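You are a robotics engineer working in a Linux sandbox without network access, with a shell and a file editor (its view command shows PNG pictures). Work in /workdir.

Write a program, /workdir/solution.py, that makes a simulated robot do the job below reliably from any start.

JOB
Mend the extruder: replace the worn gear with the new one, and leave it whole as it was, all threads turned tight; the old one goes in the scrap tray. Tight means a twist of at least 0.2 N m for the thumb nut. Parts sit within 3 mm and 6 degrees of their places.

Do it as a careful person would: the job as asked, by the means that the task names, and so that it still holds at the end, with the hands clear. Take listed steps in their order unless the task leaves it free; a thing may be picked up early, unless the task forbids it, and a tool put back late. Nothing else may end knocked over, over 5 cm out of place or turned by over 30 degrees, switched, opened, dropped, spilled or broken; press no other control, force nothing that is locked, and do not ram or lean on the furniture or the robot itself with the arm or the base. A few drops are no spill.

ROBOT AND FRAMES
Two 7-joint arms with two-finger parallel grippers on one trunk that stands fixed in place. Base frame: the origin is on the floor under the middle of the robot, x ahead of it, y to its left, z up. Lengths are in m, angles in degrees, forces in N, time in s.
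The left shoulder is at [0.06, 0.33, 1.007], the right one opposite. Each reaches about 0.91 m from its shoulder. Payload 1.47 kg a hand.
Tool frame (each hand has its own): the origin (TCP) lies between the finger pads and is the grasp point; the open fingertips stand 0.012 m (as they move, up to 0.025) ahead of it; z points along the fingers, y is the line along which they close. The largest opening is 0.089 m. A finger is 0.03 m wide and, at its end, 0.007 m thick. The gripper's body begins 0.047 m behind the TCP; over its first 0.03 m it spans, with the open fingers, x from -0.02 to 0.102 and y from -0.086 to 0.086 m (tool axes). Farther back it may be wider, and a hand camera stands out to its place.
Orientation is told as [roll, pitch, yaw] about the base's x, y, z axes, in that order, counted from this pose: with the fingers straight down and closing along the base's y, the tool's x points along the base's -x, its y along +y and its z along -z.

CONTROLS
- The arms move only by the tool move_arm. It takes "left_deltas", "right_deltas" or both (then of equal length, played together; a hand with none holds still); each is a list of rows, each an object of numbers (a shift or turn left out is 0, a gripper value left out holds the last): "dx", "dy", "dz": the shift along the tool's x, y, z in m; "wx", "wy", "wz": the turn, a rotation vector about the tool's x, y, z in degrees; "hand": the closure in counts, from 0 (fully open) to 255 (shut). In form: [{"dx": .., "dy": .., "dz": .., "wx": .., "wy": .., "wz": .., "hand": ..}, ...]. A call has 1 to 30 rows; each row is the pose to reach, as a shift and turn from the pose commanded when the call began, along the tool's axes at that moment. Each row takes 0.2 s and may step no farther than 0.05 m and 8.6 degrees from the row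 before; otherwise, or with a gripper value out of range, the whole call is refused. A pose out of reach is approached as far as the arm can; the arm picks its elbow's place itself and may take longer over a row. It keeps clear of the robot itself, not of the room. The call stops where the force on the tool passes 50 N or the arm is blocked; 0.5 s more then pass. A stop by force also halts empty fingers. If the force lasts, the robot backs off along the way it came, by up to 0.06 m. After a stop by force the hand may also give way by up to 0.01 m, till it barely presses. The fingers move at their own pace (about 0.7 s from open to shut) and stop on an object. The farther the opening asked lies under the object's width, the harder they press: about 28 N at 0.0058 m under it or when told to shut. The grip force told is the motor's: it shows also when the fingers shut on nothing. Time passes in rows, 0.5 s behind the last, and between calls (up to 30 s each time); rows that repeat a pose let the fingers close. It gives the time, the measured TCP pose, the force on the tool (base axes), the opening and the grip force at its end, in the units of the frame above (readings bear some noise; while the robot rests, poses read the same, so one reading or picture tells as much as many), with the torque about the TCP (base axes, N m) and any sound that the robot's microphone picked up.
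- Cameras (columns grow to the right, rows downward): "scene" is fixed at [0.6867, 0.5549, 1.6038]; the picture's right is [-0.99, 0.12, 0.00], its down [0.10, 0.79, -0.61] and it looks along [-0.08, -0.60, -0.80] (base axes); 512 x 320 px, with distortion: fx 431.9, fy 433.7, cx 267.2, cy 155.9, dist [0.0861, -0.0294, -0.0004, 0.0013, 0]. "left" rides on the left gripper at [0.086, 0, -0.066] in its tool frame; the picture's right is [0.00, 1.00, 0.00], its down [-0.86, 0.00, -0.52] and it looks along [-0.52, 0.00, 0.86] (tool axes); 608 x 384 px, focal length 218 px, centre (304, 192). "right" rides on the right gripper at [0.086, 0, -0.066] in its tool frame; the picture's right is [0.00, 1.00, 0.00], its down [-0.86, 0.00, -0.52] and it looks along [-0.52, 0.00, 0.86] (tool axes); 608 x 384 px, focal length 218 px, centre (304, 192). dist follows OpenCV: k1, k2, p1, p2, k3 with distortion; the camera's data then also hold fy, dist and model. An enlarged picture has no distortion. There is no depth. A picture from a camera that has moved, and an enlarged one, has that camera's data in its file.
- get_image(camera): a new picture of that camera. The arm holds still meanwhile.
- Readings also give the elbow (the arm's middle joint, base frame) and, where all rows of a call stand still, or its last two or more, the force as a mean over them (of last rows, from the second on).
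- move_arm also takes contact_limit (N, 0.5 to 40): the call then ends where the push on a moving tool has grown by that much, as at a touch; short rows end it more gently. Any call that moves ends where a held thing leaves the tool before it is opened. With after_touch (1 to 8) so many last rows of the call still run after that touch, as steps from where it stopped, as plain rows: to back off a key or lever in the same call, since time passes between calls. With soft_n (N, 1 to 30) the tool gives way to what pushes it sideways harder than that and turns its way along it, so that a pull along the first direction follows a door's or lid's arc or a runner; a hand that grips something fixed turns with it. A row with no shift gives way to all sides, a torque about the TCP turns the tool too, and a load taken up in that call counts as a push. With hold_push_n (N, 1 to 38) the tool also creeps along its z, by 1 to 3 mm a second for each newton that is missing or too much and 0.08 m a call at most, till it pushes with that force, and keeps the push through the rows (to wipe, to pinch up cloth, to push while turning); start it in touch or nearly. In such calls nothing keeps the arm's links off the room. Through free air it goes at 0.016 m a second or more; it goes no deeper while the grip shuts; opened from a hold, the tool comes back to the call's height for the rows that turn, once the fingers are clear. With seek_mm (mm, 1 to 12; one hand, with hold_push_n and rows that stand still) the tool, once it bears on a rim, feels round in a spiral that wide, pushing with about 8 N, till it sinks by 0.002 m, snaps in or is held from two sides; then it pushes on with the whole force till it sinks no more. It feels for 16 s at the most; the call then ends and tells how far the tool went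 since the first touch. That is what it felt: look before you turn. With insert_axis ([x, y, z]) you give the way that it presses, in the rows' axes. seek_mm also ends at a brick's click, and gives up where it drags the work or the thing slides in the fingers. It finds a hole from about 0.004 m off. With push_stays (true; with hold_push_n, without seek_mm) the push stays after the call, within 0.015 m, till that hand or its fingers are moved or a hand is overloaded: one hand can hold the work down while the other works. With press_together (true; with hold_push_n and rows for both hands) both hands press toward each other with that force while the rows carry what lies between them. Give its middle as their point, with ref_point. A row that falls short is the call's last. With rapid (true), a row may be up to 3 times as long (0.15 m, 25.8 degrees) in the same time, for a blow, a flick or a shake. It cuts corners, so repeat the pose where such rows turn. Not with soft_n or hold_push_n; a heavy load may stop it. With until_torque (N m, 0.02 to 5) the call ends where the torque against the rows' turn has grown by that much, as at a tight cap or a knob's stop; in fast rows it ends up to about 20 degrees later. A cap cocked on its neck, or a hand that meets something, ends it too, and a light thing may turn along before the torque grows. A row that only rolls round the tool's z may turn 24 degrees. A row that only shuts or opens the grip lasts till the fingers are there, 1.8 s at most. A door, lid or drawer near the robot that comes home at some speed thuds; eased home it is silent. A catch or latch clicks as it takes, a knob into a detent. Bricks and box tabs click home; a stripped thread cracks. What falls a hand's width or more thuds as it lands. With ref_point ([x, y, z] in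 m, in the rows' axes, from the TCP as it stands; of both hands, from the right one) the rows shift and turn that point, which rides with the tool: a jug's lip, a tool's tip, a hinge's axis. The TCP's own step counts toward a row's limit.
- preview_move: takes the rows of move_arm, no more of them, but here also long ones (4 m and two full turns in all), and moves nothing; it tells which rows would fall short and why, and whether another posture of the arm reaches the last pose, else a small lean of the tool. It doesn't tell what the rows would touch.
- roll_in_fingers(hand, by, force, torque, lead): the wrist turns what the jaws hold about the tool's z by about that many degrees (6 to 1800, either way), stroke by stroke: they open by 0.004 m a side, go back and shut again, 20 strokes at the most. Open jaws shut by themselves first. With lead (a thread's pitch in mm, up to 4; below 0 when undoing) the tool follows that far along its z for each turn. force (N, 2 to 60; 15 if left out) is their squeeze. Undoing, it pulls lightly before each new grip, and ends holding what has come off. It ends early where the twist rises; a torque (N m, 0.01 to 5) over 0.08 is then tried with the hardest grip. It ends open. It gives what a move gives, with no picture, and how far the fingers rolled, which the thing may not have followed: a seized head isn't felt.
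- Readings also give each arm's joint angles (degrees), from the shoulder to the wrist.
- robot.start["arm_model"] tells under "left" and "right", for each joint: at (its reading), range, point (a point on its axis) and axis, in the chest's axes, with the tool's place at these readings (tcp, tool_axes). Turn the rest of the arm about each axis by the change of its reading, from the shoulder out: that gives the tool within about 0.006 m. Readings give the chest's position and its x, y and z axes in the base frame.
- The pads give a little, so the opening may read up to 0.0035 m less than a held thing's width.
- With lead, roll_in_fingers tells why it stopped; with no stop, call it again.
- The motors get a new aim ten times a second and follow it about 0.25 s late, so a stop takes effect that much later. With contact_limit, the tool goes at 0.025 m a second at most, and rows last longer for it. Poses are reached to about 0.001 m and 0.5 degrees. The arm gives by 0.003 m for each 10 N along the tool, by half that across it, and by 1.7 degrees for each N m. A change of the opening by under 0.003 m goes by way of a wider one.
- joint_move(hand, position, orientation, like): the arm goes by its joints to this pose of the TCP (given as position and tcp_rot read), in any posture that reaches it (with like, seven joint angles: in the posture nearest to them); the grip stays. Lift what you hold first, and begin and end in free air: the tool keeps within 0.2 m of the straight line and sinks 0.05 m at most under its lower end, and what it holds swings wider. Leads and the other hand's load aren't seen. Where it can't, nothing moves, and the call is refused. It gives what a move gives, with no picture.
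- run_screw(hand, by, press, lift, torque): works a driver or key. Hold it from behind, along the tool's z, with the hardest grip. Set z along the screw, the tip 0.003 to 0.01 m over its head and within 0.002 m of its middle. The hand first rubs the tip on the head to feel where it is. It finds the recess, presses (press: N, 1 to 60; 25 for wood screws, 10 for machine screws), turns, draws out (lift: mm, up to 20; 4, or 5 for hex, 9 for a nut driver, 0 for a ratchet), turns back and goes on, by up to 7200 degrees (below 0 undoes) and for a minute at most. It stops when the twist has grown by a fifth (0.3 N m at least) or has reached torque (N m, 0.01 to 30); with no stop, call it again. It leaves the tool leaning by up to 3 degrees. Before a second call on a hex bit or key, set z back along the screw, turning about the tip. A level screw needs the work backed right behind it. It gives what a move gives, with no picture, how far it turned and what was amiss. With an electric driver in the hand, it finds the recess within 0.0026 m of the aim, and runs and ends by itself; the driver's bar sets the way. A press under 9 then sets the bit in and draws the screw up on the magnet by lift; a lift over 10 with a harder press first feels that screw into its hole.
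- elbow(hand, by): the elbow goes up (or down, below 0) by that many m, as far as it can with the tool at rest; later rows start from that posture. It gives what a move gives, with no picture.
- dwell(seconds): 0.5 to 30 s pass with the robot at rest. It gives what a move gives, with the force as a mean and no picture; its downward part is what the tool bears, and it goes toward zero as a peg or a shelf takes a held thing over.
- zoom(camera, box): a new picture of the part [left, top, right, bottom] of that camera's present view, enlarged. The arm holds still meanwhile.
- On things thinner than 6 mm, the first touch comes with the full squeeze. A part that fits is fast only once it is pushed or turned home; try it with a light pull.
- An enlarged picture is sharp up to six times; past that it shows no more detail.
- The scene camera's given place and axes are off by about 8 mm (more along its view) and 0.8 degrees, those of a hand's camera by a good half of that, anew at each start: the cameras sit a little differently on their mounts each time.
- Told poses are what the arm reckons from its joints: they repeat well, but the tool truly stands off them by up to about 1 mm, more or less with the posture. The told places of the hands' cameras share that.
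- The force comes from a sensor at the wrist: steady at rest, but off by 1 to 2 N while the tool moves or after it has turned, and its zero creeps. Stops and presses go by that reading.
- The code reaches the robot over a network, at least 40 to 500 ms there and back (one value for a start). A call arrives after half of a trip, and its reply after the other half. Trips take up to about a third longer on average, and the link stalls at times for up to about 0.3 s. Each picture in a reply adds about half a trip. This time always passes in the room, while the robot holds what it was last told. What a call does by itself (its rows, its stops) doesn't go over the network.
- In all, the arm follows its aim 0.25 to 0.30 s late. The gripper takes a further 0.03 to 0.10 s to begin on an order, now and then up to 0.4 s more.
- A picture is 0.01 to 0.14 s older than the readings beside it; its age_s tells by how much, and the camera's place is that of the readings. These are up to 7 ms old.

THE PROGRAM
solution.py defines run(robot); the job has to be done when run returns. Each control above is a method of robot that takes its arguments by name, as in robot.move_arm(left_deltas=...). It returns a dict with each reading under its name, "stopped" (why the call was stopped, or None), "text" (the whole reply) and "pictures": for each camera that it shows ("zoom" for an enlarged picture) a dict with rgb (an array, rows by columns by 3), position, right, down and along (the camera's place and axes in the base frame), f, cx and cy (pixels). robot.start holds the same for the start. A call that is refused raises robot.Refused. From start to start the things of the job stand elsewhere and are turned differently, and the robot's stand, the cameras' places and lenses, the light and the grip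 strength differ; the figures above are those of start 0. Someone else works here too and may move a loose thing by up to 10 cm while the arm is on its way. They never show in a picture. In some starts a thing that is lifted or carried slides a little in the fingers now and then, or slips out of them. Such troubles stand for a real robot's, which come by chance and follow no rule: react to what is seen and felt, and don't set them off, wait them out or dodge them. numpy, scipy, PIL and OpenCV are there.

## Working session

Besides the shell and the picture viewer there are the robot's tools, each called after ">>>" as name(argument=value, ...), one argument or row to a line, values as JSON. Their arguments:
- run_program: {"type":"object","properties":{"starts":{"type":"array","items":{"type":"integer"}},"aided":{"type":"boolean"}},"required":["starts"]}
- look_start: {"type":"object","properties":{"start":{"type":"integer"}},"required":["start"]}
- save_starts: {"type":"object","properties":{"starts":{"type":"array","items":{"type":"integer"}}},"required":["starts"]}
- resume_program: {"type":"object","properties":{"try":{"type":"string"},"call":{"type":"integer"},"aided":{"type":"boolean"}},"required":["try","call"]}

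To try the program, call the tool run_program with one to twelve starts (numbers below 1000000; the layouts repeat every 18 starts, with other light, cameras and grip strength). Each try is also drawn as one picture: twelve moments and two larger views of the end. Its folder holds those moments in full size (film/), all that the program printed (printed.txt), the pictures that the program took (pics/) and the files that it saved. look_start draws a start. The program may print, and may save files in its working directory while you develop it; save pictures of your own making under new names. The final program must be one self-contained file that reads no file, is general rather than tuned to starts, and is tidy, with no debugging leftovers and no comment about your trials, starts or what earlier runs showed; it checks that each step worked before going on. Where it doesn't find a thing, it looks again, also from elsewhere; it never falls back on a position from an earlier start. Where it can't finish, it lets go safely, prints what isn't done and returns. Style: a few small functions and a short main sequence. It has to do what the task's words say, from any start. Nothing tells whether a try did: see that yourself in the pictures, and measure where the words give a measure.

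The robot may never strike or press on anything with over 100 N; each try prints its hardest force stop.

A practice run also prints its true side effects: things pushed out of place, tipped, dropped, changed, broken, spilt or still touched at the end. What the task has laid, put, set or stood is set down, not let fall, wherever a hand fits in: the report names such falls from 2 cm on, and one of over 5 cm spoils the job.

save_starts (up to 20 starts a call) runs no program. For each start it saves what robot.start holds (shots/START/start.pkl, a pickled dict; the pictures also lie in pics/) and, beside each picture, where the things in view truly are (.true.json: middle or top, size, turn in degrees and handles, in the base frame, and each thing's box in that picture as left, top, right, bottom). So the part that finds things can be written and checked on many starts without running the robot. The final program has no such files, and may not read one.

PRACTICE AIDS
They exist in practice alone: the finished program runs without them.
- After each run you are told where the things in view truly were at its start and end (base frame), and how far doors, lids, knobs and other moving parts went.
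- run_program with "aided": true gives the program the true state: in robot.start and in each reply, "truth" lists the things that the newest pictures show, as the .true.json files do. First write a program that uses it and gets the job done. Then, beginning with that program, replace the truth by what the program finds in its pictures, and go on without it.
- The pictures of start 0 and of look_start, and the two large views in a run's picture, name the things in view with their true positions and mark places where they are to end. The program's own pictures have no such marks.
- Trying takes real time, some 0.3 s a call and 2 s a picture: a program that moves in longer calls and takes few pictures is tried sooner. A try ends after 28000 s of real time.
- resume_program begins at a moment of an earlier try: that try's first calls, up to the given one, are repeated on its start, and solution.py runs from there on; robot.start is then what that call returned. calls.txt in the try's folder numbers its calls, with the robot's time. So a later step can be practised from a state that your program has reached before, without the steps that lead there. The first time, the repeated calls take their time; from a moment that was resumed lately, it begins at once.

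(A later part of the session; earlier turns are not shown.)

```bash
cd /workdir/dev; cat job.py
```

```text
# ---------------------------------------------------------------- the things

STUD, DOWEL, IDLER = (-24, 17), (24, -17), (18.6, 2)
EXTRUDER = [block(110, 100, -60, -48, rounded=1.5), block(42, 42, -48, -5.5, rounded=5, blank=True),
            block(67.8, 51.9, -5.5, 0, rounded=1.5), disc(2.4, 0, 15),
            disc(5.9, 0, 22, STUD), disc(2.8, 22, 33.5, STUD),
            disc(6, 0, 22, DOWEL), disc(3.1, 22, 26.6, DOWEL), disc(1.6, 29.9, 30, DOWEL),
            disc(6.3, 0, 8.2, IDLER), disc(2.7, 8.2, 8.21, IDLER),
            block(8, 11, 0, 7.5, (11, 20.9)), block(8, 11, 0, 7.5, (11, -20.9))]
NUT = [disc(13, -2, 7, sides=12), disc(7, -7, -2), disc(3.3, 7, 7.01), disc(3.3, -7.01, -7)]
COVER = [block(68, 52, -4, 4, clear=True), disc(3.5, -4, 4, STUD, clear=True), disc(3.5, -4, 4, DOWEL, clear=True)]
GEAR = [disc(9, 0, 9.4), disc(8.4, 9.4, 10), disc(10, -10, 0), disc(2.75, 10, 10.01), disc(2.75, -10.01, -10)]
NOOKS = MM * np.array([(x, y, 20) for x in (-17, 17) for y in (-13, 13)]
                      + [(x, y, -38) for x in (-42, -14, 14, 42) for y in (-40, -13, 13, 40) if np.hypot(x, y) > 30])

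USUAL_BENCH_HEIGHT, PLATE_HEIGHT, TRAY_FLOOR = 0.74, 0.060, 0.004
LEANS = (-30, 50)
SEEN = 0.5


class Thing:
    """period: the turn after which it looks the same (0: round). at: its pose, None while it is lost."""

    def __init__(self, name, shape, radius, period):
        self.name, self.shape, self.radius, self.period = name, shape, radius * MM, period
        self.at = None

    def turns(self, within=180, step=5):
        half = min(self.period / 2, within)
        return [spin(a) for a in np.arange(-half, half + 1, step)]


class Part(Thing):
    """Measures in mm. holds: where on its axis the pads take it, upright and upside down. bite: how far the
    fingertips go past that. seat: its middle on the extruder. entry: how far over that it is clear of the pins.
    tilts: the ways it may come to lie."""

    def __init__(self, name, shape, colour, radius, period, width, holds, bite, seat, entry, tilts):
        super().__init__(name, shape, radius, period)
        self.colour, self.tilts, self.holds = colour, tilts, np.array(holds) * MM
        self.width, self.opening, self.bite, self.entry = width * MM, (width + 14) * MM, bite * MM, entry * MM
        self.seat, self.seated = pose(np.array(seat) * MM), False
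        self.yaws = (0, 180) if period == 180 else range(0, 360, 10)
        self.corners = np.concatenate([prism.starts for prism in shape])

    def rests(self, tilt):
        """The turns that lay it at this tilt, to every side."""
        sides = range(0, 360, 15 if tilt > 20 else 45) if tilt % 180 else (0,)
        return [spin(a) @ leaning(tilt) @ spin(-a) @ turn for a in sides for turn in self.turns(10, 10)]


def gear(name, colour):
    return Part(name, GEAR, colour, radius=13, period=0, width=18, holds=(5, -5), bite=4,
                seat=(0, 0, 10), entry=18, tilts=(0, 180, 90))


# ---------------------------------------------------------------- seeing them

class Cell:
    """The bench, the things on it, and the hand that works there."""

    def __init__(self, robot):
        self.robot, self.bench = robot, Bench(USUAL_BENCH_HEIGHT)
        self.extruder = Thing("extruder", EXTRUDER, radius=50, period=360)
        self.nut = Part("thumb nut", NUT, "brass", radius=15, period=30, width=25.5, holds=(2.5, 2.5), bite=6.5,
                        seat=(*STUD, 37), entry=6, tilts=(0, 180, 90, 45))
        self.cover = Part("cover", COVER, None, radius=40, period=180, width=52, holds=(0, 0), bite=3,
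                          seat=(0, 0, 26), entry=14, tilts=(0, 15))
        self.worn_gear, self.new_gear = gear("worn gear", "other"), gear("new gear", "brass")
        self.parts = [self.nut, self.cover, self.worn_gear, self.new_gear]
        self.hand = self.held = self.in_hand = self.middle = None
        self.headings, self.bumps = deque((40, 130, 180, 230, 320)), []

    def known(self, but=None):
        """The shapes and poses of the things whose place is known."""
        if self.held:
            self.held.at = self.hand.at @ self.in_hand
        return [(t.shape, t.at) for t in self.parts + [self.extruder] if t.at is not None and t is not but]

    def clearance(self, points, but):
        return np.min([prism.distance(carry(inv(T), points)) for shape, T in self.known(but) for prism in shape], 0)

    def seat(self, part):
        return self.extruder.at @ part.seat

    def note(self, part, at):
        """Notes where a part lies by itself, and whether that is on its pins."""
        off, level = at[:3, 3] - self.seat(part)[:3, 3], lean_of(at) < 8
        part.at = pose(at[:3, 3], (0, 0, yaw_of(at))) if level else at
        part.seated = level and np.linalg.norm(off[:2]) < 0.004 and off[2] < part.entry + MM

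    def place_extruder(self, at):
        """What sits on the extruder moves with it."""
        for part in self.parts:
            if part.seated:
                part.at = at @ (part.seat if part.at is None else inv(self.extruder.at) @ part.at)
        self.extruder.at, self.middle = at, at[:3, 3]

    def close_up(self, thing, guess, reach):
        view = self.hand.look_at(guess[:3, 3], thing.radius + reach)
        view.in_the_way += self.known(but=thing)
        return view

    def measure(self, thing, guess, reach, depth, turns):
        """The thing's pose near a guess, standing level, and the share of its edges that show there."""
        freedom = (2, 2, 2 * bool(depth), 0, 0, 2 * bool(thing.period))
        return locate(self.close_up(thing, guess, reach), thing.shape, guess, reach, depth, freedom, turns)

    def unrest(self, part, at):
        """By how much a part at this pose would float, or be sunk into something."""
        corners = carry(at, part.corners)
        clear, height = self.clearance(corners, part).min(), corners[:, 2].min() - self.bench.height
        floors = (0, TRAY_FLOOR) if self.bench.near_tray(at[:3, 3]) else (0,)
        return min(abs(min(clear, height - floor)) for floor in floors)

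    def recognise(self, part, guess, reach, depth):
        """The pose of a loose part near a guess, whichever way up it lies, and how well it suits the picture."""
        view, level = self.close_up(part, guess, reach), pose(guess[:3, 3], (0, 0, yaw_of(guess)))
        freedom, found = (2, 2, 2, 1.5, 1.5, 2 * bool(part.period)), [(guess, 0)]
        for tilt in part.tilts:
            at, share = locate(view, part.shape, level, reach, depth, freedom, part.rests(tilt))
            doubt = 0 if part is self.cover else self.unrest(part, at) / np.linalg.norm(at[:3, 3] - view.eye)
            if all(np.linalg.norm((T - at)[:3, 3]) > 0.012 for shape, T in self.known(part) if shape is GEAR):
                found.append((at, share - 15 * max(0, doubt - 0.007)))
            if found[-1][1] > 0.85:
                break
        return max(found, key=lambda f: f[1])

    def sight(self, part, reach=0.008):
        """Measures a part that lies near where it was last seen."""
        at, share = (self.measure(part, part.at, reach, 0.006, part.turns(15)) if part.seated
                     else self.recognise(part, part.at, reach, 0.008))
        if share < SEEN:
            part.at, part.seated = None, False
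            self.headings.rotate(-1)
            raise Trouble(f"the {part.name} is not where it should be")
        self.note(part, at)

    def sight_extruder(self):
        at, share = self.measure(self.extruder, self.extruder.at, 0.008, 0, self.extruder.turns(10))
        if share < SEEN:
            self.find_extruder()
            raise Trouble("the extruder was not where it should be")
        self.place_extruder(at)

    def check_grip(self):
        part = self.held
        if part and not self.hand.grips(part.width):
            self.held, part.at, part.seated = None, None, False
            raise Trouble(f"the {part.name} has slipped out of the fingers")

    def sight_held(self):
        """Measures how the part lies in the fingers, where it may slide and tip. Gives whether it was seen."""
        self.check_grip()
        part, guess, pivot = self.held, self.hand.at @ self.in_hand, inv(self.in_hand)[:3, 1]
        yaws = part.turns(10 * (part is self.nut), 10)
        turns = [pose(turn=pivot * a) @ yaw for a in range(-12, 13, 6) for yaw in yaws]
        freedom = (2, 1, 2, 0, 1.5, 0) if part is self.cover else (2, 2, 2, 1.5, 1.5, 2 * bool(part.period))
        T, share = locate(self.close_up(part, guess, 0.006), part.shape, guess, 0.005, 0.008, freedom, turns)
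        if share > SEEN:
            self.in_hand = inv(self.hand.at) @ T
        return share > SEEN

    # ------------------------------------------------------------ searching

    def chart(self):
        view = self.hand.look()
        view.in_the_way += self.known()
        self.bench.update(view)
        return view

    def overviews(self):
        """Wide pictures of the bench from one side after the other."""
        for _ in range(len(self.headings)):
            above = np.r_[self.middle[:2], self.bench.height + 0.25]
            goal = self.hand.headed(above, self.hand.mirror * self.headings[0])
            self.travel(self.hand.drawn_in(goal), None if self.held else FULL_GAP)
            yield self.chart()
            self.headings.rotate(-1)

    def dark_base(self, view):
        """The middle of the dark patch that has most of the bench and its trays round it."""
        a = np.radians(np.arange(0, 360, 10))
        ring = 0.09 * np.c_[np.cos(a), np.sin(a), 0 * a]
        bare = lambda p: np.mean(self.bench.read(self.bench.kind, p + ring) != Bench.UNKNOWN)
        patches = blobs(view, colours(view.rgb)["dark"] & ~view.hidden(), self.bench.height + 0.012, 0.006, 0.025)
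        return max((p for p in patches if bare(p) > 0.5), key=bare, default=None)

    def find_extruder(self):
        for view in self.overviews():
            view.in_the_way = view.in_the_way[:1]
            base = self.dark_base(view)
            if base is not None:
                guess = pose(np.r_[base[:2], self.bench.height + PLATE_HEIGHT])
                depth = 0.015 if self.extruder.at is None else 0
                at, share = self.measure(self.extruder, guess, 0.02, depth, self.extruder.turns())
                if share > SEEN:
                    self.place_extruder(at)
                    return self.chart()
        raise Trouble("the extruder is nowhere to be seen")

    def guesses(self, part, view):
        """Where a part might lie in a wide picture: at small patches of its colour, or a clear one's outline."""
        bench, masks = self.bench, colours(view.rgb)
        low = bench.relief(self.middle) < 0.04
        if part.colour is None:
            view.bring_out_faint_edges(but=masks["red"] | masks["blue"] | masks["dark"] | view.hidden())
            view.in_the_way = []
            middle = pose(np.r_[self.middle[:2], bench.height + 0.004])
            shifts = bench.cells[low & (bench.away(self.middle) < 0.3)] - self.middle[:2]
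            found = [search(view, part.shape[:1], middle @ turn, np.c_[shifts, 0 * shifts[:, 0]], 2.0)
                     for turn in part.turns()]
            return [T for _, T in sorted(found, key=lambda f: -f[0])[:2]]
        if part.colour == "brass":
            view.in_the_way = [(shape, T) for shape, T in view.in_the_way if shape not in (EXTRUDER, COVER)]
        area = (part.width + 0.004) ** 2
        patches = blobs(view, masks[part.colour] & ~view.hidden(), bench.height + 0.015, 0.15 * area, 4 * area)
        patches = sorted((p for p in patches if bench.read(low, p)), key=lambda p: np.linalg.norm(p - self.middle))
        return [pose(p - 0.005 * UP) for p in patches[:5]]

    def find(self, part):
        """Looks for a part that is lost: on the bench and on its seat, then in the nooks of the extruder too."""
        if part.at is not None:
            return
        for nooks in ([], NOOKS) if part.colour else ([],):
            for view in self.overviews():
                for guess in self.guesses(part, view) + [self.seat(part)] + [self.extruder.at @ pose(p) for p in nooks]:
                    at, share = self.recognise(part, guess, 0.016, 0.02)
                    if share > SEEN + 0.1:
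                        return self.note(part, at)
        raise Trouble(f"the {part.name} is nowhere to be seen")

    def find_tray(self):
        """The middle of the scrap tray."""
        for view in self.overviews():
            red = ndimage.binary_closing(colours(view.rgb)["red"], iterations=2)
            for middle in blobs(view, red, self.bench.height + 0.015, 0.007, 0.012):
                return middle
        raise Trouble("the scrap tray is nowhere to be seen")

    # ------------------------------------------------------------ choosing ways

    def costs(self, tools, part, heading=None):
        """For each pose of the tool at a part: how far it is from being in reach, clear of things and handy."""
        hand, bench, tools = self.hand, self.bench, np.array(tools)
        heading, weight = (hand.heading(hand.aim), 0.01) if heading is None else (heading, 10)
        points = np.array([carry(T, np.r_[WRIST, hand_outline(part.opening)]) for T in tools])
        sunk = (bench.read(bench.relief(self.middle), points) + bench.height - points[..., 2])[:, len(WRIST):]
        near = 0.005 - np.min([self.clearance(points + k * UP, part) for k in (0, 0.02, 0.04)], 0)
        headings = np.array([hand.heading(T) for T in tools])
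        leans = np.array([lean_of(T @ FINGERS_DOWN) for T in tools])
        cost = (np.maximum(sunk, 0).sum(1) + np.maximum(near, 0).sum(1)) / MM + 0.3 * leans
        cost += [10 * hand.overreach(T) / MM for T in tools] + weight * abs(headings - heading)
        cost += 5 * np.maximum(abs(headings - 180) - np.where(leans > 35, 45, 155), 0)
        for bump in self.bumps:
            off = inv(bump) @ tools
            alike = 1.0 * (abs(off[:, 1, 1]) > 0.9) + (off[:, 2, 2] > 0.99)
            cost += 30 * alike * (np.linalg.norm(off[:, :3, 3], axis=1) < 0.03)
        return cost

    def best(self, tools, part, heading=None, flaws=0):
        return tools[int(np.argmin(self.costs(tools, part, heading) + flaws))]

    def travel(self, goal, gap=None):
        """Up, over everything, and carefully down to the goal."""
        hand = self.hand
        height = max(self.bench.height + 0.15, goal[2, 3])
        over = [hand.drawn_in(shifted(T, max(0, height - T[2, 3]) * UP)) for T in (hand.aim, goal)]
        step = 0.02 if self.held else 0.04
        cut_short = hand.aim[2, 3] < height - 0.01 and hand.follow(over[:1], step)
        cut_short = cut_short or hand.follow(over[1:], step, gap)
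        cut_short = cut_short or over[1][2, 3] > goal[2, 3] + MM and hand.feel(goal, 8)
        self.check_grip()
        if cut_short:
            raise Trouble(f"the hand did not get there ({cut_short})")

    def free_spot(self, part, to_lean):
        """The handiest place of bare bench for a part, with room for the hand to lean either way if need be."""
< truncated lines 281-308 >
...:
    """Moves a part between the pads till the fingers stay off its floor at each of these leans."""
    for lean in 3 * leans:
        down = leaning(-lean)[:3, 2]
        lowest = (fingertip(part.width) - 0.0036) * down[2] + 0.0112 * abs(down[0]) + 0.0036
        sunk, way = lowest + MM - (carry(in_hand, part.corners) @ down).max(), down * (2, 0, 1)
        in_hand = shifted(in_hand, max(sunk, 0) * way / (way @ down))
    return in_hand


def grasp_of(cell, part, heading=None):
    """The best pose of the tool to grip a part from above. A part that has tipped over is gripped so that
    it can be set down a quarter turn nearer to upright."""
    at, tools, flaws = part.at, [], []
    lying = part.period != 180 and 20 < lean_of(at) < 160
    yaw, yaws = (np.degrees(np.arctan2(at[1, 2], at[0, 2])), (0, 180)) if lying else (yaw_of(at), part.yaws)
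    hold, pads = part.holds[int(lean_of(at) > 135)] * UP, (fingertip(part.width) - part.bite) * UP
    for lean in (0,) if part.seated else (0, -10, 10, -20, 20, -30, 30, LEANS[1]):
        for turn in yaws:
            in_hand = inv(tool_pose(at[:3, 3], yaw + turn) @ leaning(lean)) @ at
            later = righting_lean(in_hand)
            in_hand = nestle(part, shifted(in_hand, pads - carry(in_hand, hold)), (lean, later))
            tools.append(at @ inv(in_hand))
            flaws.append(0.7 * lean_of(FINGERS_DOWN @ leaning(later) @ in_hand) + 4 * carry(in_hand, hold)[2] / MM)
    return cell.best(tools, part, heading, flaws)


def hover(cell, part, heading=None):
    """Brings the open fingers over a part and measures it from there."""
    cell.find(part)
    cell.travel(cell.hand.drawn_in(shifted(grasp_of(cell, part, heading), 0.04 * UP)), part.opening)
    if part.seated:
        cell.sight_extruder()
    cell.sight(part, 0.003 if part.seated else 0.008)


def approach(cell, part, heading=None):
    """Brings the open fingers down round a part."""
    hover(cell, part, heading)
    hand, grasp = cell.hand, grasp_of(cell, part)
    if np.linalg.norm(turn_of(inv(grasp) @ hand.aim)) > 35:
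        cell.travel(hand.drawn_in(shifted(grasp, 0.04 * UP)))
    if hand.feel(shifted(grasp, 0.02 * UP), 5) or hand.feel(grasp, 5):
        if np.linalg.norm((hand.at - grasp)[:3, 3]) > 0.004:
            cell.bumps.append(grasp)
            raise Trouble(f"the fingers met something at the {part.name}")


def close_on(cell, part):
    cell.hand.grip(0)
    if not cell.hand.grips(part.width):
        cell.hand.grip(part.opening)
        raise Trouble(f"the fingers did not close on the {part.name}")


def lift(cell, part):
    """Lifts the gripped part, clear of its pins if it is on them. The pads have squared and centred it."""
    cell.held, cell.in_hand = part, inv(cell.hand.at) @ part.at
    cell.in_hand[1, 3] = 0
    if part is cell.cover:
        y = cell.in_hand[:3, 1]
        cell.in_hand[:3, :3] = pose(turn=np.degrees(np.cross(y, (0, np.sign(y[1]), 0))))[:3, :3] @ cell.in_hand[:3, :3]
    stuck = cell.hand.lower(-part.entry - 0.004, 5)
    cell.check_grip()
    if stuck:
        let_go(cell)
        raise Trouble(f"the {part.name} did not come away")
    part.seated = False
    cell.sight_held()


def take(cell, part):
    if cell.held is not part:
        approach(cell, part)
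        close_on(cell, part)
        lift(cell, part)


def held_square(cell):
    return lean_of(cell.in_hand @ FINGERS_DOWN) < 12 and abs(cell.in_hand[0, 3]) < 0.006


def take_square(cell, part):
    """Takes a part upright in the middle of the fingers, by way of the bench where it can't be had so at once."""
    take(cell, part)
    if not held_square(cell):
        lay_aside(cell, part)
        take(cell, part)


def release(cell):
    """Notes that the held part now stands by itself."""
    part, cell.held = cell.held, None
    cell.note(part, cell.hand.at @ cell.in_hand)


def let_go(cell):
    cell.hand.grip(cell.held.opening)
    release(cell)
    cell.hand.rise(0.03, step=0.015)


def placing(cell, spot, floor):
    """The best pose of the tool to set the held part down on a spot. A steep hand points away from the robot."""
    part, tool = cell.held, leaning(righting_lean(cell.in_hand)) @ pose(-cell.in_hand[:3, 3])
    middle = np.r_[spot[:2], floor - carry(FINGERS_DOWN @ tool @ cell.in_hand, part.corners)[:, 2].min()]
    tipped = lean_of(FINGERS_DOWN @ tool @ cell.in_hand) > 45
    return cell.best([cell.hand.headed(middle, a) @ tool for a in range(0, 360, 15)], part, 180 if tipped else None)


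def set_down(cell, spot, floor, kind):
    """Stands the held part on a spot, feeling for the floor there."""
    part, hand = cell.held, cell.hand
    cell.travel(shifted(placing(cell, spot, floor), 0.025 * UP))
    cell.chart()
    if not cell.bench.shows(kind, spot, part.radius + 0.01):
        raise Trouble(f"the place for the {part.name} has changed")
    cell.sight_held()
    goal = placing(cell, spot, floor)
    touched = hand.feel(shifted(goal, 0.008 * UP), 3) or hand.lower(0.014, 3)
    cell.check_grip()
    if not touched or hand.at[2, 3] - goal[2, 3] > 0.007:
        raise Trouble(f"the {part.name} did not come to stand")
    let_go(cell)
    cell.sight(part)


def lay_aside(cell, part):
    """Stands a part upright on the bare bench."""
    for _ in range(5):
        take(cell, part)
        to_lean = lean_of(cell.in_hand @ FINGERS_DOWN) > 35
        set_down(cell, cell.free_spot(part, to_lean), cell.bench.height, Bench.FREE)
        if lean_of(part.at) < 10:
            return
    raise Trouble(f"the {part.name} won't stand upright")


def line_up(cell, part, heading=None):
    """Holds the part upright just over its pins. Gives the tool's pose for the part on its seat."""
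    hand = cell.hand
    take_square(cell, part)
    seatings = lambda: [cell.seat(part) @ spin(a) @ inv(cell.in_hand) for a in part.yaws]
    cell.travel(hand.drawn_in(shifted(cell.best(seatings(), part, heading), (part.entry + 0.018) * UP)))
    for _ in range(4):
        cell.sight_extruder()
        if not cell.sight_held():
            lay_aside(cell, part)
            raise Trouble(f"the {part.name} was not to be seen in the fingers")
        goal = min(seatings(), key=lambda T: np.linalg.norm(turn_of(inv(T) @ hand.aim)))
        over = shifted(goal, (part.entry + 0.004) * UP)
        miss = (hand.at - over) @ cell.in_hand[:, 3]
        if np.linalg.norm(miss[:2]) < 0.7 * MM and abs(miss[2]) < 2 * MM:
            break
        if hand.feel(over, 5):
            cell.check_grip()
            raise Trouble(f"the {part.name} met something over its seat")
    return goal


def check_seated(cell, part):
    cell.sight_extruder()
    cell.sight(part, 0.003)
    off = np.linalg.norm((part.at - cell.seat(part))[:3, 3])
    if off > 2.5 * MM:
        raise Trouble(f"the {part.name} is {off / MM:.1f} mm off its seat")


def fit(cell, part):
    """Slides the gear or the cover down onto its seat."""
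    hand = cell.hand
    goal = line_up(cell, part)
    hand.lower(hand.at[2, 3] - goal[2, 3] + 0.003, 6)
    cell.check_grip()
    if (hand.at @ cell.in_hand)[2, 3] - cell.seat(part)[2, 3] > 1.5 * MM:
        raise Trouble(f"the {part.name} did not go down onto its seat")
    let_go(cell)
    check_seated(cell, part)


# ---------------------------------------------------------------- the thumb nut

PITCH, STROKE = 0.001, 270
PRESS = 0.004
TIGHT = 0.28


def regrip_nut(cell, heading):
    """Turns the open fingers back round the nut and grips it anew. Gives its height over the seat."""
    hand, nut = cell.hand, cell.nut
    hand.grip(nut.opening)
    hand.roll(hand.heading(hand.aim) - heading)
    cell.sight(nut, 0.005)
    over = nut.holds[0] + fingertip(nut.width) - nut.bite
    hand.move(hand.headed(nut.at[:3, 3] + over * UP, heading), step=0.01)
    close_on(cell, nut)
    return nut.at[2, 3] - cell.seat(nut)[2, 3]


def turn_nut(cell, degrees, **options):
    cut_short = cell.hand.roll(degrees, PITCH * degrees / 360, **options)
    cell.nut.at = shifted(cell.nut.at, -PITCH * degrees / 360 * UP) @ spin(-degrees)
    return cut_short


def on_thread(cell):
    """A light pull tells whether the thread holds the nut. If not, the nut is left a little raised."""
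    hand, start = cell.hand, cell.hand.aim
    holds = hand.follow([shifted(start, 0.003 * UP)], step=0.0005, contact_limit=3) and hand.grips(cell.nut.width)
    if holds:
        hand.move(start)
    else:
        cell.nut.at = shifted(cell.nut.at, 0.003 * UP)
    return holds


def undo_nut(cell):
    """While the nut is tight, the hand presses the extruder onto the bench so that it does not turn along."""
    hand, nut = cell.hand, cell.nut
    approach(cell, nut, heading=45)
    for stroke in range(14):
        height = regrip_nut(cell, 45)
        if stroke == 0 or height < 0.4 * MM:
            hand.rise(-PRESS)
            turn_nut(cell, -60, pace=6)
            hand.rise(PRESS)
            turn_nut(cell, 60 - STROKE)
        else:
            turn_nut(cell, -STROKE)
        if height > nut.entry - 2 * MM and not on_thread(cell):
            return lift(cell, nut)
    raise Trouble("the thumb nut does not come off")


def start_nut(cell):
    """Sets the nut on the stud and turns it about its own axis, pressing lightly, till the thread has it."""
    hand, nut = cell.hand, cell.nut
    line_up(cell, nut, heading=315)
    touched = hand.lower(0.012, 3)
    cell.check_grip()
    if not touched:
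        raise Trouble("the thumb nut did not meet the stud")
    hand.rise(-0.0015)
    axis = pose((hand.aim @ cell.in_hand)[:3, 3])
    angles = np.arange(7.5, STROKE, 7.5)
    hand.follow([axis @ pose((0, 0, -PITCH * a / 360), (0, 0, -a)) @ inv(axis) @ hand.aim for a in angles])
    hand.rise(0.0015)
    if not on_thread(cell):
        raise Trouble("the thread did not take the thumb nut")
    release(cell)


def twist_home(cell):
    """One slow stroke with the extruder pressed onto the bench. Once the nut bears on the cover it goes on
    in small steps. Gives whether the twist, read at rest, has come up to tight."""
    hand = cell.hand
    hand.rise(-PRESS)
    if any(turn_nut(cell, 45, pace=3, until_torque=0.15) for _ in range(STROKE // 45 - 1)):
        hand.rise(-PRESS)
        for _ in range(18):
            turn_nut(cell, 3)
            if hand.moment[2] > TIGHT:
                return True
    hand.rise(PRESS)
    return False


def tighten_nut(cell):
    for _ in range(16):
        if regrip_nut(cell, 315) > 1.3 * MM:
            turn_nut(cell, STROKE, until_torque=0.2)
        elif twist_home(cell):
            cell.hand.grip(cell.nut.opening)
            cell.hand.rise(0.035, step=0.015)
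            return check_seated(cell, cell.nut)
    raise Trouble("the thumb nut does not get tight")


# ---------------------------------------------------------------- the job

def choose_hand(cell):
    """Takes the arm with the shorter reach to the work, and swings the other one aside."""
    robot = cell.robot
    view = View(robot.start["pictures"]["scene"])
    cell.bench.update(view)
    cell.middle = cell.dark_base(view)
    if cell.middle is None:
        cell.middle = np.array([0.55, 0, cell.bench.height])
    masks, relief = colours(view.rgb), cell.bench.relief(cell.middle)
    level = cell.bench.height + 0.015
    places = [(cell.middle, 0.58)] + [(p, 0.63) for p in blobs(view, masks["red"], level, 0.004, 0.02)]
    places += [(p, 0.68) for p in blobs(view, masks["brass"], level, 0.0001, 0.0007) if cell.bench.read(relief, p) < 0.04]
    strain = lambda hand: max(np.linalg.norm((p - hand.shoulder)[:2]) - easy for p, easy in places)
    cell.hand, idle = sorted((Hand(robot, "left"), Hand(robot, "right")), key=strain)
    idle.unfold(idle.shoulder + (0.28, 0.08 * idle.mirror, 0.05), 180 - 130 * idle.mirror)
    toward = (cell.middle - cell.hand.shoulder) * (1, 1, 0)
    cell.hand.unfold(cell.hand.shoulder + 0.42 * toward / np.linalg.norm(toward), 180 - 140 * cell.hand.mirror)


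def survey(cell):
    hand = cell.hand
    hand.grip(0.04)
    if not hand.calibrate():
        raise Trouble("the camera does not see the fingers")
    for part in (cell.nut, cell.cover, cell.worn_gear):
        part.seated = True
    cell.find_extruder()
    cell.find(cell.new_gear)
    hover(cell, cell.nut, heading=45)
    error = cell.nut.at[2, 3] - cell.seat(cell.nut)[2, 3]
    cell.nut.at = shifted(cell.nut.at, -error * UP)
    cell.place_extruder(shifted(cell.extruder.at, error * UP))
    cell.bench.height = cell.extruder.at[2, 3] - PLATE_HEIGHT


def take_off_nut(cell):
    cell.find(cell.nut)
    if cell.nut.seated:
        undo_nut(cell)
    lay_aside(cell, cell.nut)


def scrap_worn_gear(cell):
    tray = cell.find_tray()
    take_square(cell, cell.worn_gear)
    set_down(cell, tray, cell.bench.height + TRAY_FLOOR, Bench.RED)


def screw_on_nut(cell):
    nut = cell.nut
    cell.find(nut)
    if nut.seated:
        approach(cell, nut, heading=315)
        close_on(cell, nut)
        if not on_thread(cell):
            lift(cell, nut)
    if not nut.seated:
        start_nut(cell)
    tighten_nut(cell)


def back_off(cell):
    """Frees the hand from whatever it was at. A part that is stuck is let go."""
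    hand = cell.hand
    cell.check_grip()
    if not cell.held:
        hand.grip(hand.gap + 0.012)
    stuck = hand.lower(-0.03, 10)
    cell.check_grip()
    if stuck and cell.held:
        let_go(cell)


def attempt(cell, step, tries=10):
    """Gives whether the step was done. After a mishap it begins anew from how things then stand."""
    for again in range(tries):
        try:
            if again and cell.hand:
                back_off(cell)
            step(cell)
            return True
        except (Trouble, cell.robot.Refused) as trouble:
            print(f"Mishap: {trouble}.")
    return False


def withdraw(cell):
    """Sets down what the hand still holds and lifts it clear."""
    if cell.held:
        lay_aside(cell, cell.held)
    cell.hand.grip(cell.hand.gap + 0.012)
    cell.hand.move(cell.hand.drawn_in(shifted(cell.hand.aim, (cell.bench.height + 0.25 - cell.hand.aim[2, 3]) * UP)))


STEPS = [("choose an arm", choose_hand),
         ("find the extruder and the new gear", survey),
         ("take off the thumb nut", take_off_nut),
         ("take off the cover", lambda cell: lay_aside(cell, cell.cover)),
         ("put the worn gear in the scrap tray", scrap_worn_gear),
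         ("fit the new gear", lambda cell: fit(cell, cell.new_gear)),
         ("fit the cover", lambda cell: fit(cell, cell.cover)),
         ("screw the thumb nut on tight", screw_on_nut)]


def run(robot):
    cell = Cell(robot)
    to_do = list(STEPS)
    while to_do and attempt(cell, to_do[0][1]):
        to_do.pop(0)
    if cell.hand:
        attempt(cell, withdraw)
    print("Not done: " + ", ".join(name for name, _ in to_do) + "." if to_do else "The extruder is mended.")
```

```bash
cd /workdir/dev; sed -n 275,312p job.py; cat dbg.py; cat x2.py; cat f.py
```

```text
        self.check_grip()
        if cut_short:
            raise Trouble(f"the hand did not get there ({cut_short})")

    def free_spot(self, part, to_lean):
        """The handiest place of bare bench for a part, with room for the hand to lean either way if need be."""
        bench, hand = self.bench, self.hand
        room = np.minimum(bench.room(), bench.away(self.middle) - 0.07)
        for other in self.parts:
            if other is not part and other.at is not None:
                room = np.minimum(room, bench.away(other.at[:3, 3]) - other.radius)
        reach, grid = bench.away(hand.shoulder), 4 if to_lean else 1
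        cost = (bench.away(self.middle) + 5 * np.maximum(part.radius + 0.035 - room, 0))[::grid, ::grid]
        usable = ((room > part.radius + 0.01) & (reach > 0.3) & (reach < 0.67))[::grid, ::grid]
        spots, cost = bench.cells[::grid, ::grid][usable], cost[usable]
        if not len(spots):
            raise Trouble(f"there is no room for the {part.name}")
        for lean in LEANS if to_lean else ():
            tips = [hand.headed(np.r_[spot, bench.height + 0.012], 180) for spot in spots]
            cost += 0.01 * self.costs([T @ leaning(lean) @ pose((0, 0, -0.025)) for T in tips], part, 180)
        return spots[cost.argmin()]


# ---------------------------------------------------------------- handling parts

def righting_lean(in_hand):
    """The lean of the tool that brings a held part into the most upright of its rests that the hand can manage.
    The part tips the last few degrees by itself."""
    slant = np.degrees(np.arctan2(in_hand[0, 2], -in_hand[2, 2]))
    leans = (wrap(slant - tilt) for tilt in (0, 90, -90, 180))
    return next(np.clip(lean, *LEANS) for lean in leans if LEANS[0] - 15 <= lean <= LEANS[1] + 15)


def nestle(part, in_hand, leans):
    """Moves a part between the pads till the fingers stay off its floor at each of these leans."""
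    for lean in 3 * leans:
        down = leaning(-lean)[:3, 2]
        lowest = (fingertip(part.width) - 0.0036) * down[2] + 0.0112 * abs(down[0]) + 0.0036


# ================================================================ logging (development only)
import time as _time, traceback as _tb, pickle as _pickle
np.set_printoptions(precision=1, suppress=True, linewidth=200)
_S = {"n": 0, "truth": {}, "side": "left", "t": 0, "at": None, "fits": []}
_NAMES = {id(NUT): "nut", id(COVER): "cover", id(GEAR): "gear", id(EXTRUDER): "extruder"}


class _Logged:
    def __init__(self, robot):
        self._r, self.start, self.Refused = robot, robot.start, robot.Refused

    def __getattr__(self, name):
        def call(**kw):
            r = getattr(self._r, name)(**kw)
            _S["n"] += 1
            for t in r.get("truth", []) or []:
                if "centre" in t: _S["truth"][t["name"]] = (t["centre"], t["yaw"], t["tilt"])
            side = kw.get("hand") or ("left" if "left_deltas" in kw else "right" if "right_deltas" in kw else _S["side"])
            if name in ("zoom", "get_image"):
                return r
            _S["side"], _S["t"] = side, r["time"]
            g = lambda k: r[side + "_" + k]
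            rows = kw.get(side + "_deltas", [{}]); last = rows[-1]
            opts = {k: v for k, v in kw.items() if "deltas" not in k and k not in ("like", "hand", "position", "orientation")}
            who = "<".join(f.name for f in _tb.extract_stack()[-2:-8:-1] if f.name not in ("play", "follow", "move", "<lambda>", "run", "_run", "wrapped"))
            print(f"  #{_S['n']} t{r['time']:.0f} {who[:34]} n{len(rows)} h{rows[0].get('hand','')} {opts or ''} p{np.array(g('position'))*1000} r{g('tcp_rot')} F{g('contact_force')} Mz{g('moment')[2]} gap{g('finger_gap')*1000:.1f}"
                  + (f" STOP {r['stopped'][:130]}" if r["stopped"] else "")
                  + "".join(" !" + l[:150] for l in r["text"].split("\n") if "reach" in l or "sound" in l.lower() or "heard" in l or "microphone" in l))
            return r
        return call


_locate = locate
def locate(view, shape, T, reach, depth, freedom, turns=(np.eye(4),)):
    t0 = _time.process_time()
    R, share = _locate(view, shape, T, reach, depth, freedom, turns)
    name = _NAMES.get(id(shape), "fingers")
    who = "<".join(f.name for f in _tb.extract_stack()[-2:-6:-1] if f.name not in ("measure", "wrapped", "recognise"))
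    key = {"nut": ["thumb nut"], "cover": ["gear cover"], "gear": ["new gear", "worn gear"], "extruder": ["extruder"]}.get(name, [])
    true = [_S["truth"][k] for k in key if k in _S["truth"]]
    true = min(true, key=lambda t: np.linalg.norm(np.array(t[0]) - R[:3, 3])) if true else None
    H = inv(_S['hand'].at) @ R
    txt = f"FIT #{_S['n']} {name} {who} share {share:.2f} at {R[:3,3]*1000} yaw {yaw_of(R):.1f} lean {lean_of(R):.1f} moved {(R-T)[:3,3]*1000} intool {H[:3,3]*1000}"
    print(txt, f"true {true}" if true else "", f"cpu {_time.process_time()-t0:.1f} bias {_S['hand'].bias*1000}")
    if not _S["fits"] or _S["fits"][-1]["n"] != _S["n"] or _S["fits"][-1]["share"] < share: _S["fits"].append(dict(n=_S["n"], name=name, who=who, camera=view.camera, tool=_S['hand'].at, at=_S["at"], f=view.f, centre=view.centre, guess=T, R=R, share=share, reach=reach, depth=depth,
                           freedom=freedom, turns=turns, gap=_S["gap"], true=true, others=[(_NAMES.get(id(s), "fingers"), P) for s, P in view.in_the_way],
                           png=cv2.imencode(".png", view.rgb)[1].tobytes()))
    return R, share


_read = Hand.read
def _logged_read(self, reply):
    _read(self, reply); _S["at"], _S["gap"], _S["hand"] = self.at, float(self.gap), self
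Hand.read = _logged_read

_init = Trouble.__init__
def _trouble(self, *a):
    _init(self, *a); print("TROUBLE", str(a[0])[:90], " ".join(f"{k[:5]}{v}".replace(" ", "") for k, v in _S["truth"].items() if k in ("thumb nut", "gear cover", "new gear", "worn gear", "extruder")))
Trouble.__init__ = _trouble

_run = run
def run(robot):
    import sys as _sys
    _out = _sys.stdout; _sys.stdout = _log = open("log.txt", "w", buffering=1)
    try:
        _run(_Logged(robot))
    except Exception:
        _tb.print_exc(file=_log)
    finally:
        _sys.stdout = _out; _log.close()
        _lines = open("log.txt").read().split("\n")
        for _l in [l for l in _lines if not l.startswith(("  #", "FIT", "TROUBLE")) and l][-14:]: print(_l[:110])
        _pickle.dump(_S["fits"], open("fits.pkl", "wb"))
        print("END t", _S["t"], "calls", _S["n"])


# ================================================================ test harness (development only)
import random as _random
_rng, _MODE = _random.Random(), "drop"
_NUT_F = [disc(13, -7, 2, sides=12), disc(7, 2, 7), disc(3.3, 7, 7.01), disc(3.3, -7.01, -7)]
_GEAR_F = [disc(9, -9.4, 0), disc(8.4, -10, -9.4), disc(10, 0, 10), disc(2.75, 10, 10.01), disc(2.75, -10.01, -10)]
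_NAMES.update({id(_NUT_F): "nut", id(_GEAR_F): "gear"})


def _swap(part, shape, holds):
    part.shape, part.holds = shape, np.array(holds) * MM
    part.corners = np.concatenate([p.starts for p in shape])


def _flip_test(cell):
    for part, F, hf, N, hn in ((cell.nut, _NUT_F, (-2.5, -2.5), NUT, (2.5, 2.5)), (cell.new_gear, _GEAR_F, (-5, 5), GEAR, (5, -5))):
        print("TEST flipping", part.name)
        _swap(part, F, hf); part.at = part.at @ leaning(180)
        attempt(cell, lambda c: lay_aside(c, part), 4)
        _swap(part, N, hn); part.at = None
        print("TEST righting", part.name, _S["truth"].get(part.name))
        attempt(cell, lambda c: lay_aside(c, part), 4)
        print("TEST righted", part.name, _S["truth"].get(part.name))


def _tight_test(cell):
    approach(cell, cell.nut, heading=315); close_on(cell, cell.nut); cell.hand.rise(-PRESS)
    out = []
    for k in range(30):
        turn_nut(cell, 1.5); out.append(f"{cell.hand.moment[2]:.2f}/{_S['truth']['thumb nut'][1]:.0f}")
        if cell.hand.moment[2] > 0.42: break
    print("TEST twist", " ".join(out[-11:]))
    cell.hand.grip(cell.nut.opening); cell.hand.rise(0.035)


_D = {"cell": None, "due": None, "done": {}, "lateral": False}
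_lift = lift
def lift(cell, part):
    _D["cell"], _D["due"] = cell, None
    if _MODE == "drop" and _D["done"].get(part.name, 0) < 1 and _rng.random() < (0.55 if part in (cell.nut, cell.cover) else 0.9):
        _D["lateral"] = _rng.random() < 0.65
        _D["due"] = _S["t"] + _rng.uniform(0, 12)
    return _lift(cell, part)


_play = Hand.play
def _dropping_play(self, steps, gap=None, **options):
    cell = _D["cell"]
    if cell and cell.held and _D["due"] is not None and gap is None and len(steps) > 2:
        sideways = np.linalg.norm((self.aim[:3, :3] @ steps[-1][0])[:2]) > 0.05
        if sideways if _D["lateral"] else _S["t"] + 0.2 * len(steps) + 1 > _D["due"]:
            _D["due"] = None; _D["done"][cell.held.name] = 1
            k = _rng.randrange(len(steps))
            rows = [dict(zip(("dx", "dy", "dz", "wx", "wy", "wz"), map(float, np.r_[step]))) for step in steps]
            rows[k]["hand"] = int(255 * (1 - (cell.held.width + 0.012) / FULL_GAP))
            print("TEST drop", cell.held.name, "near", carry(self.aim, steps[k][0]) * 1000)
            self.read(self.robot.move_arm(**{f"{self.side}_deltas": rows})); self.aim = self.at
            if self.at[2, 3] < 0.87: _play(self, [(self.at[2, :3] * 0.03, (0, 0, 0))])
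            self.grip(0)
            return "the held thing left the tool"
    return _play(self, steps, gap, **options)
Hand.play = _dropping_play

_note = Cell.note
def _logged_note(self, part, at):
    if part.at is None: print("TEST found", part.name, at[:3, 3] * 1000, f"tilt {lean_of(at):.0f}", _S["truth"].get({"cover": "gear cover"}.get(part.name, part.name)))
    _note(self, part, at)
Cell.note = _logged_note

_FLIPS = [[0.3956, 0.2398, 1.1087], [0.3817, 0.0882, 1.0918], [0.3405, 0.1949, 1.1089], [0.4284, 0.1764, 1.0041]]
_run2 = run
def run(robot):
    global _MODE
    _rng.seed(int(robot.start["pictures"]["scene"]["rgb"].sum()) + _SEED)
    if any(np.allclose(robot.start["left_position"], p, atol=0.0006) for p in _FLIPS):
        _MODE = "flip"
        STEPS.insert(3, ("flip test", _flip_test)); STEPS.append(("twist test", _tight_test))
    _run2(robot)
_SEED = 0
import pickle, sys
exec(open('/workdir/dev/head.py').read()+open('/workdir/dev/geo.py').read()+open('/workdir/dev/seeing.py').read()+open('/workdir/dev/hand.py').read()+open('/workdir/dev/job.py').read())
np.set_printoptions(precision=1, suppress=True, linewidth=200)
SH={'nut':NUT,'cover':COVER,'gear':GEAR,'extruder':EXTRUDER}
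def fits(run): return {f['n']:f for f in pickle.load(open(f'/workdir/runs/{run}/fits.pkl','rb'))}
def mkview(f):
    rgb=cv2.imdecode(np.frombuffer(f['png'],np.uint8),1)
    c=f['camera']
    v=View(dict(rgb=rgb,f=f['f'],cx=f['centre'][0]+.5,cy=f['centre'][1]+.5,position=c[:3,3],right=c[:3,0],down=c[:3,1],along=c[:3,2]))
    v.in_the_way=[(SH.get(n) or fingers(f['gap']),P) for n,P in f['others']]
    return v
def drawn(v,items,k=2):
    im=cv2.resize(v.rgb,None,fx=k,fy=k,interpolation=cv2.INTER_CUBIC)
    for shape,T,col in items:
        p,_=v.edges(shape,T,5)
        for u in (v.pixels(carry(T,p))+.5)*k: cv2.circle(im,(int(u[0]),int(u[1])),1,col,-1)
    return im
def save(name,ims,cols=1):
    ims=list(ims)
    while len(ims)%cols: ims.append(ims[0]*0)
    cv2.imwrite(name,np.vstack([np.hstack(ims[i:i+cols]) for i in range(0,len(ims),cols)])[...,::-1])
import glob,json
from PIL import Image
def load(p):
    d=json.load(open(p.replace('.png','.json'))); d['rgb']=np.array(Image.open(p).convert('RGB')); return d
```

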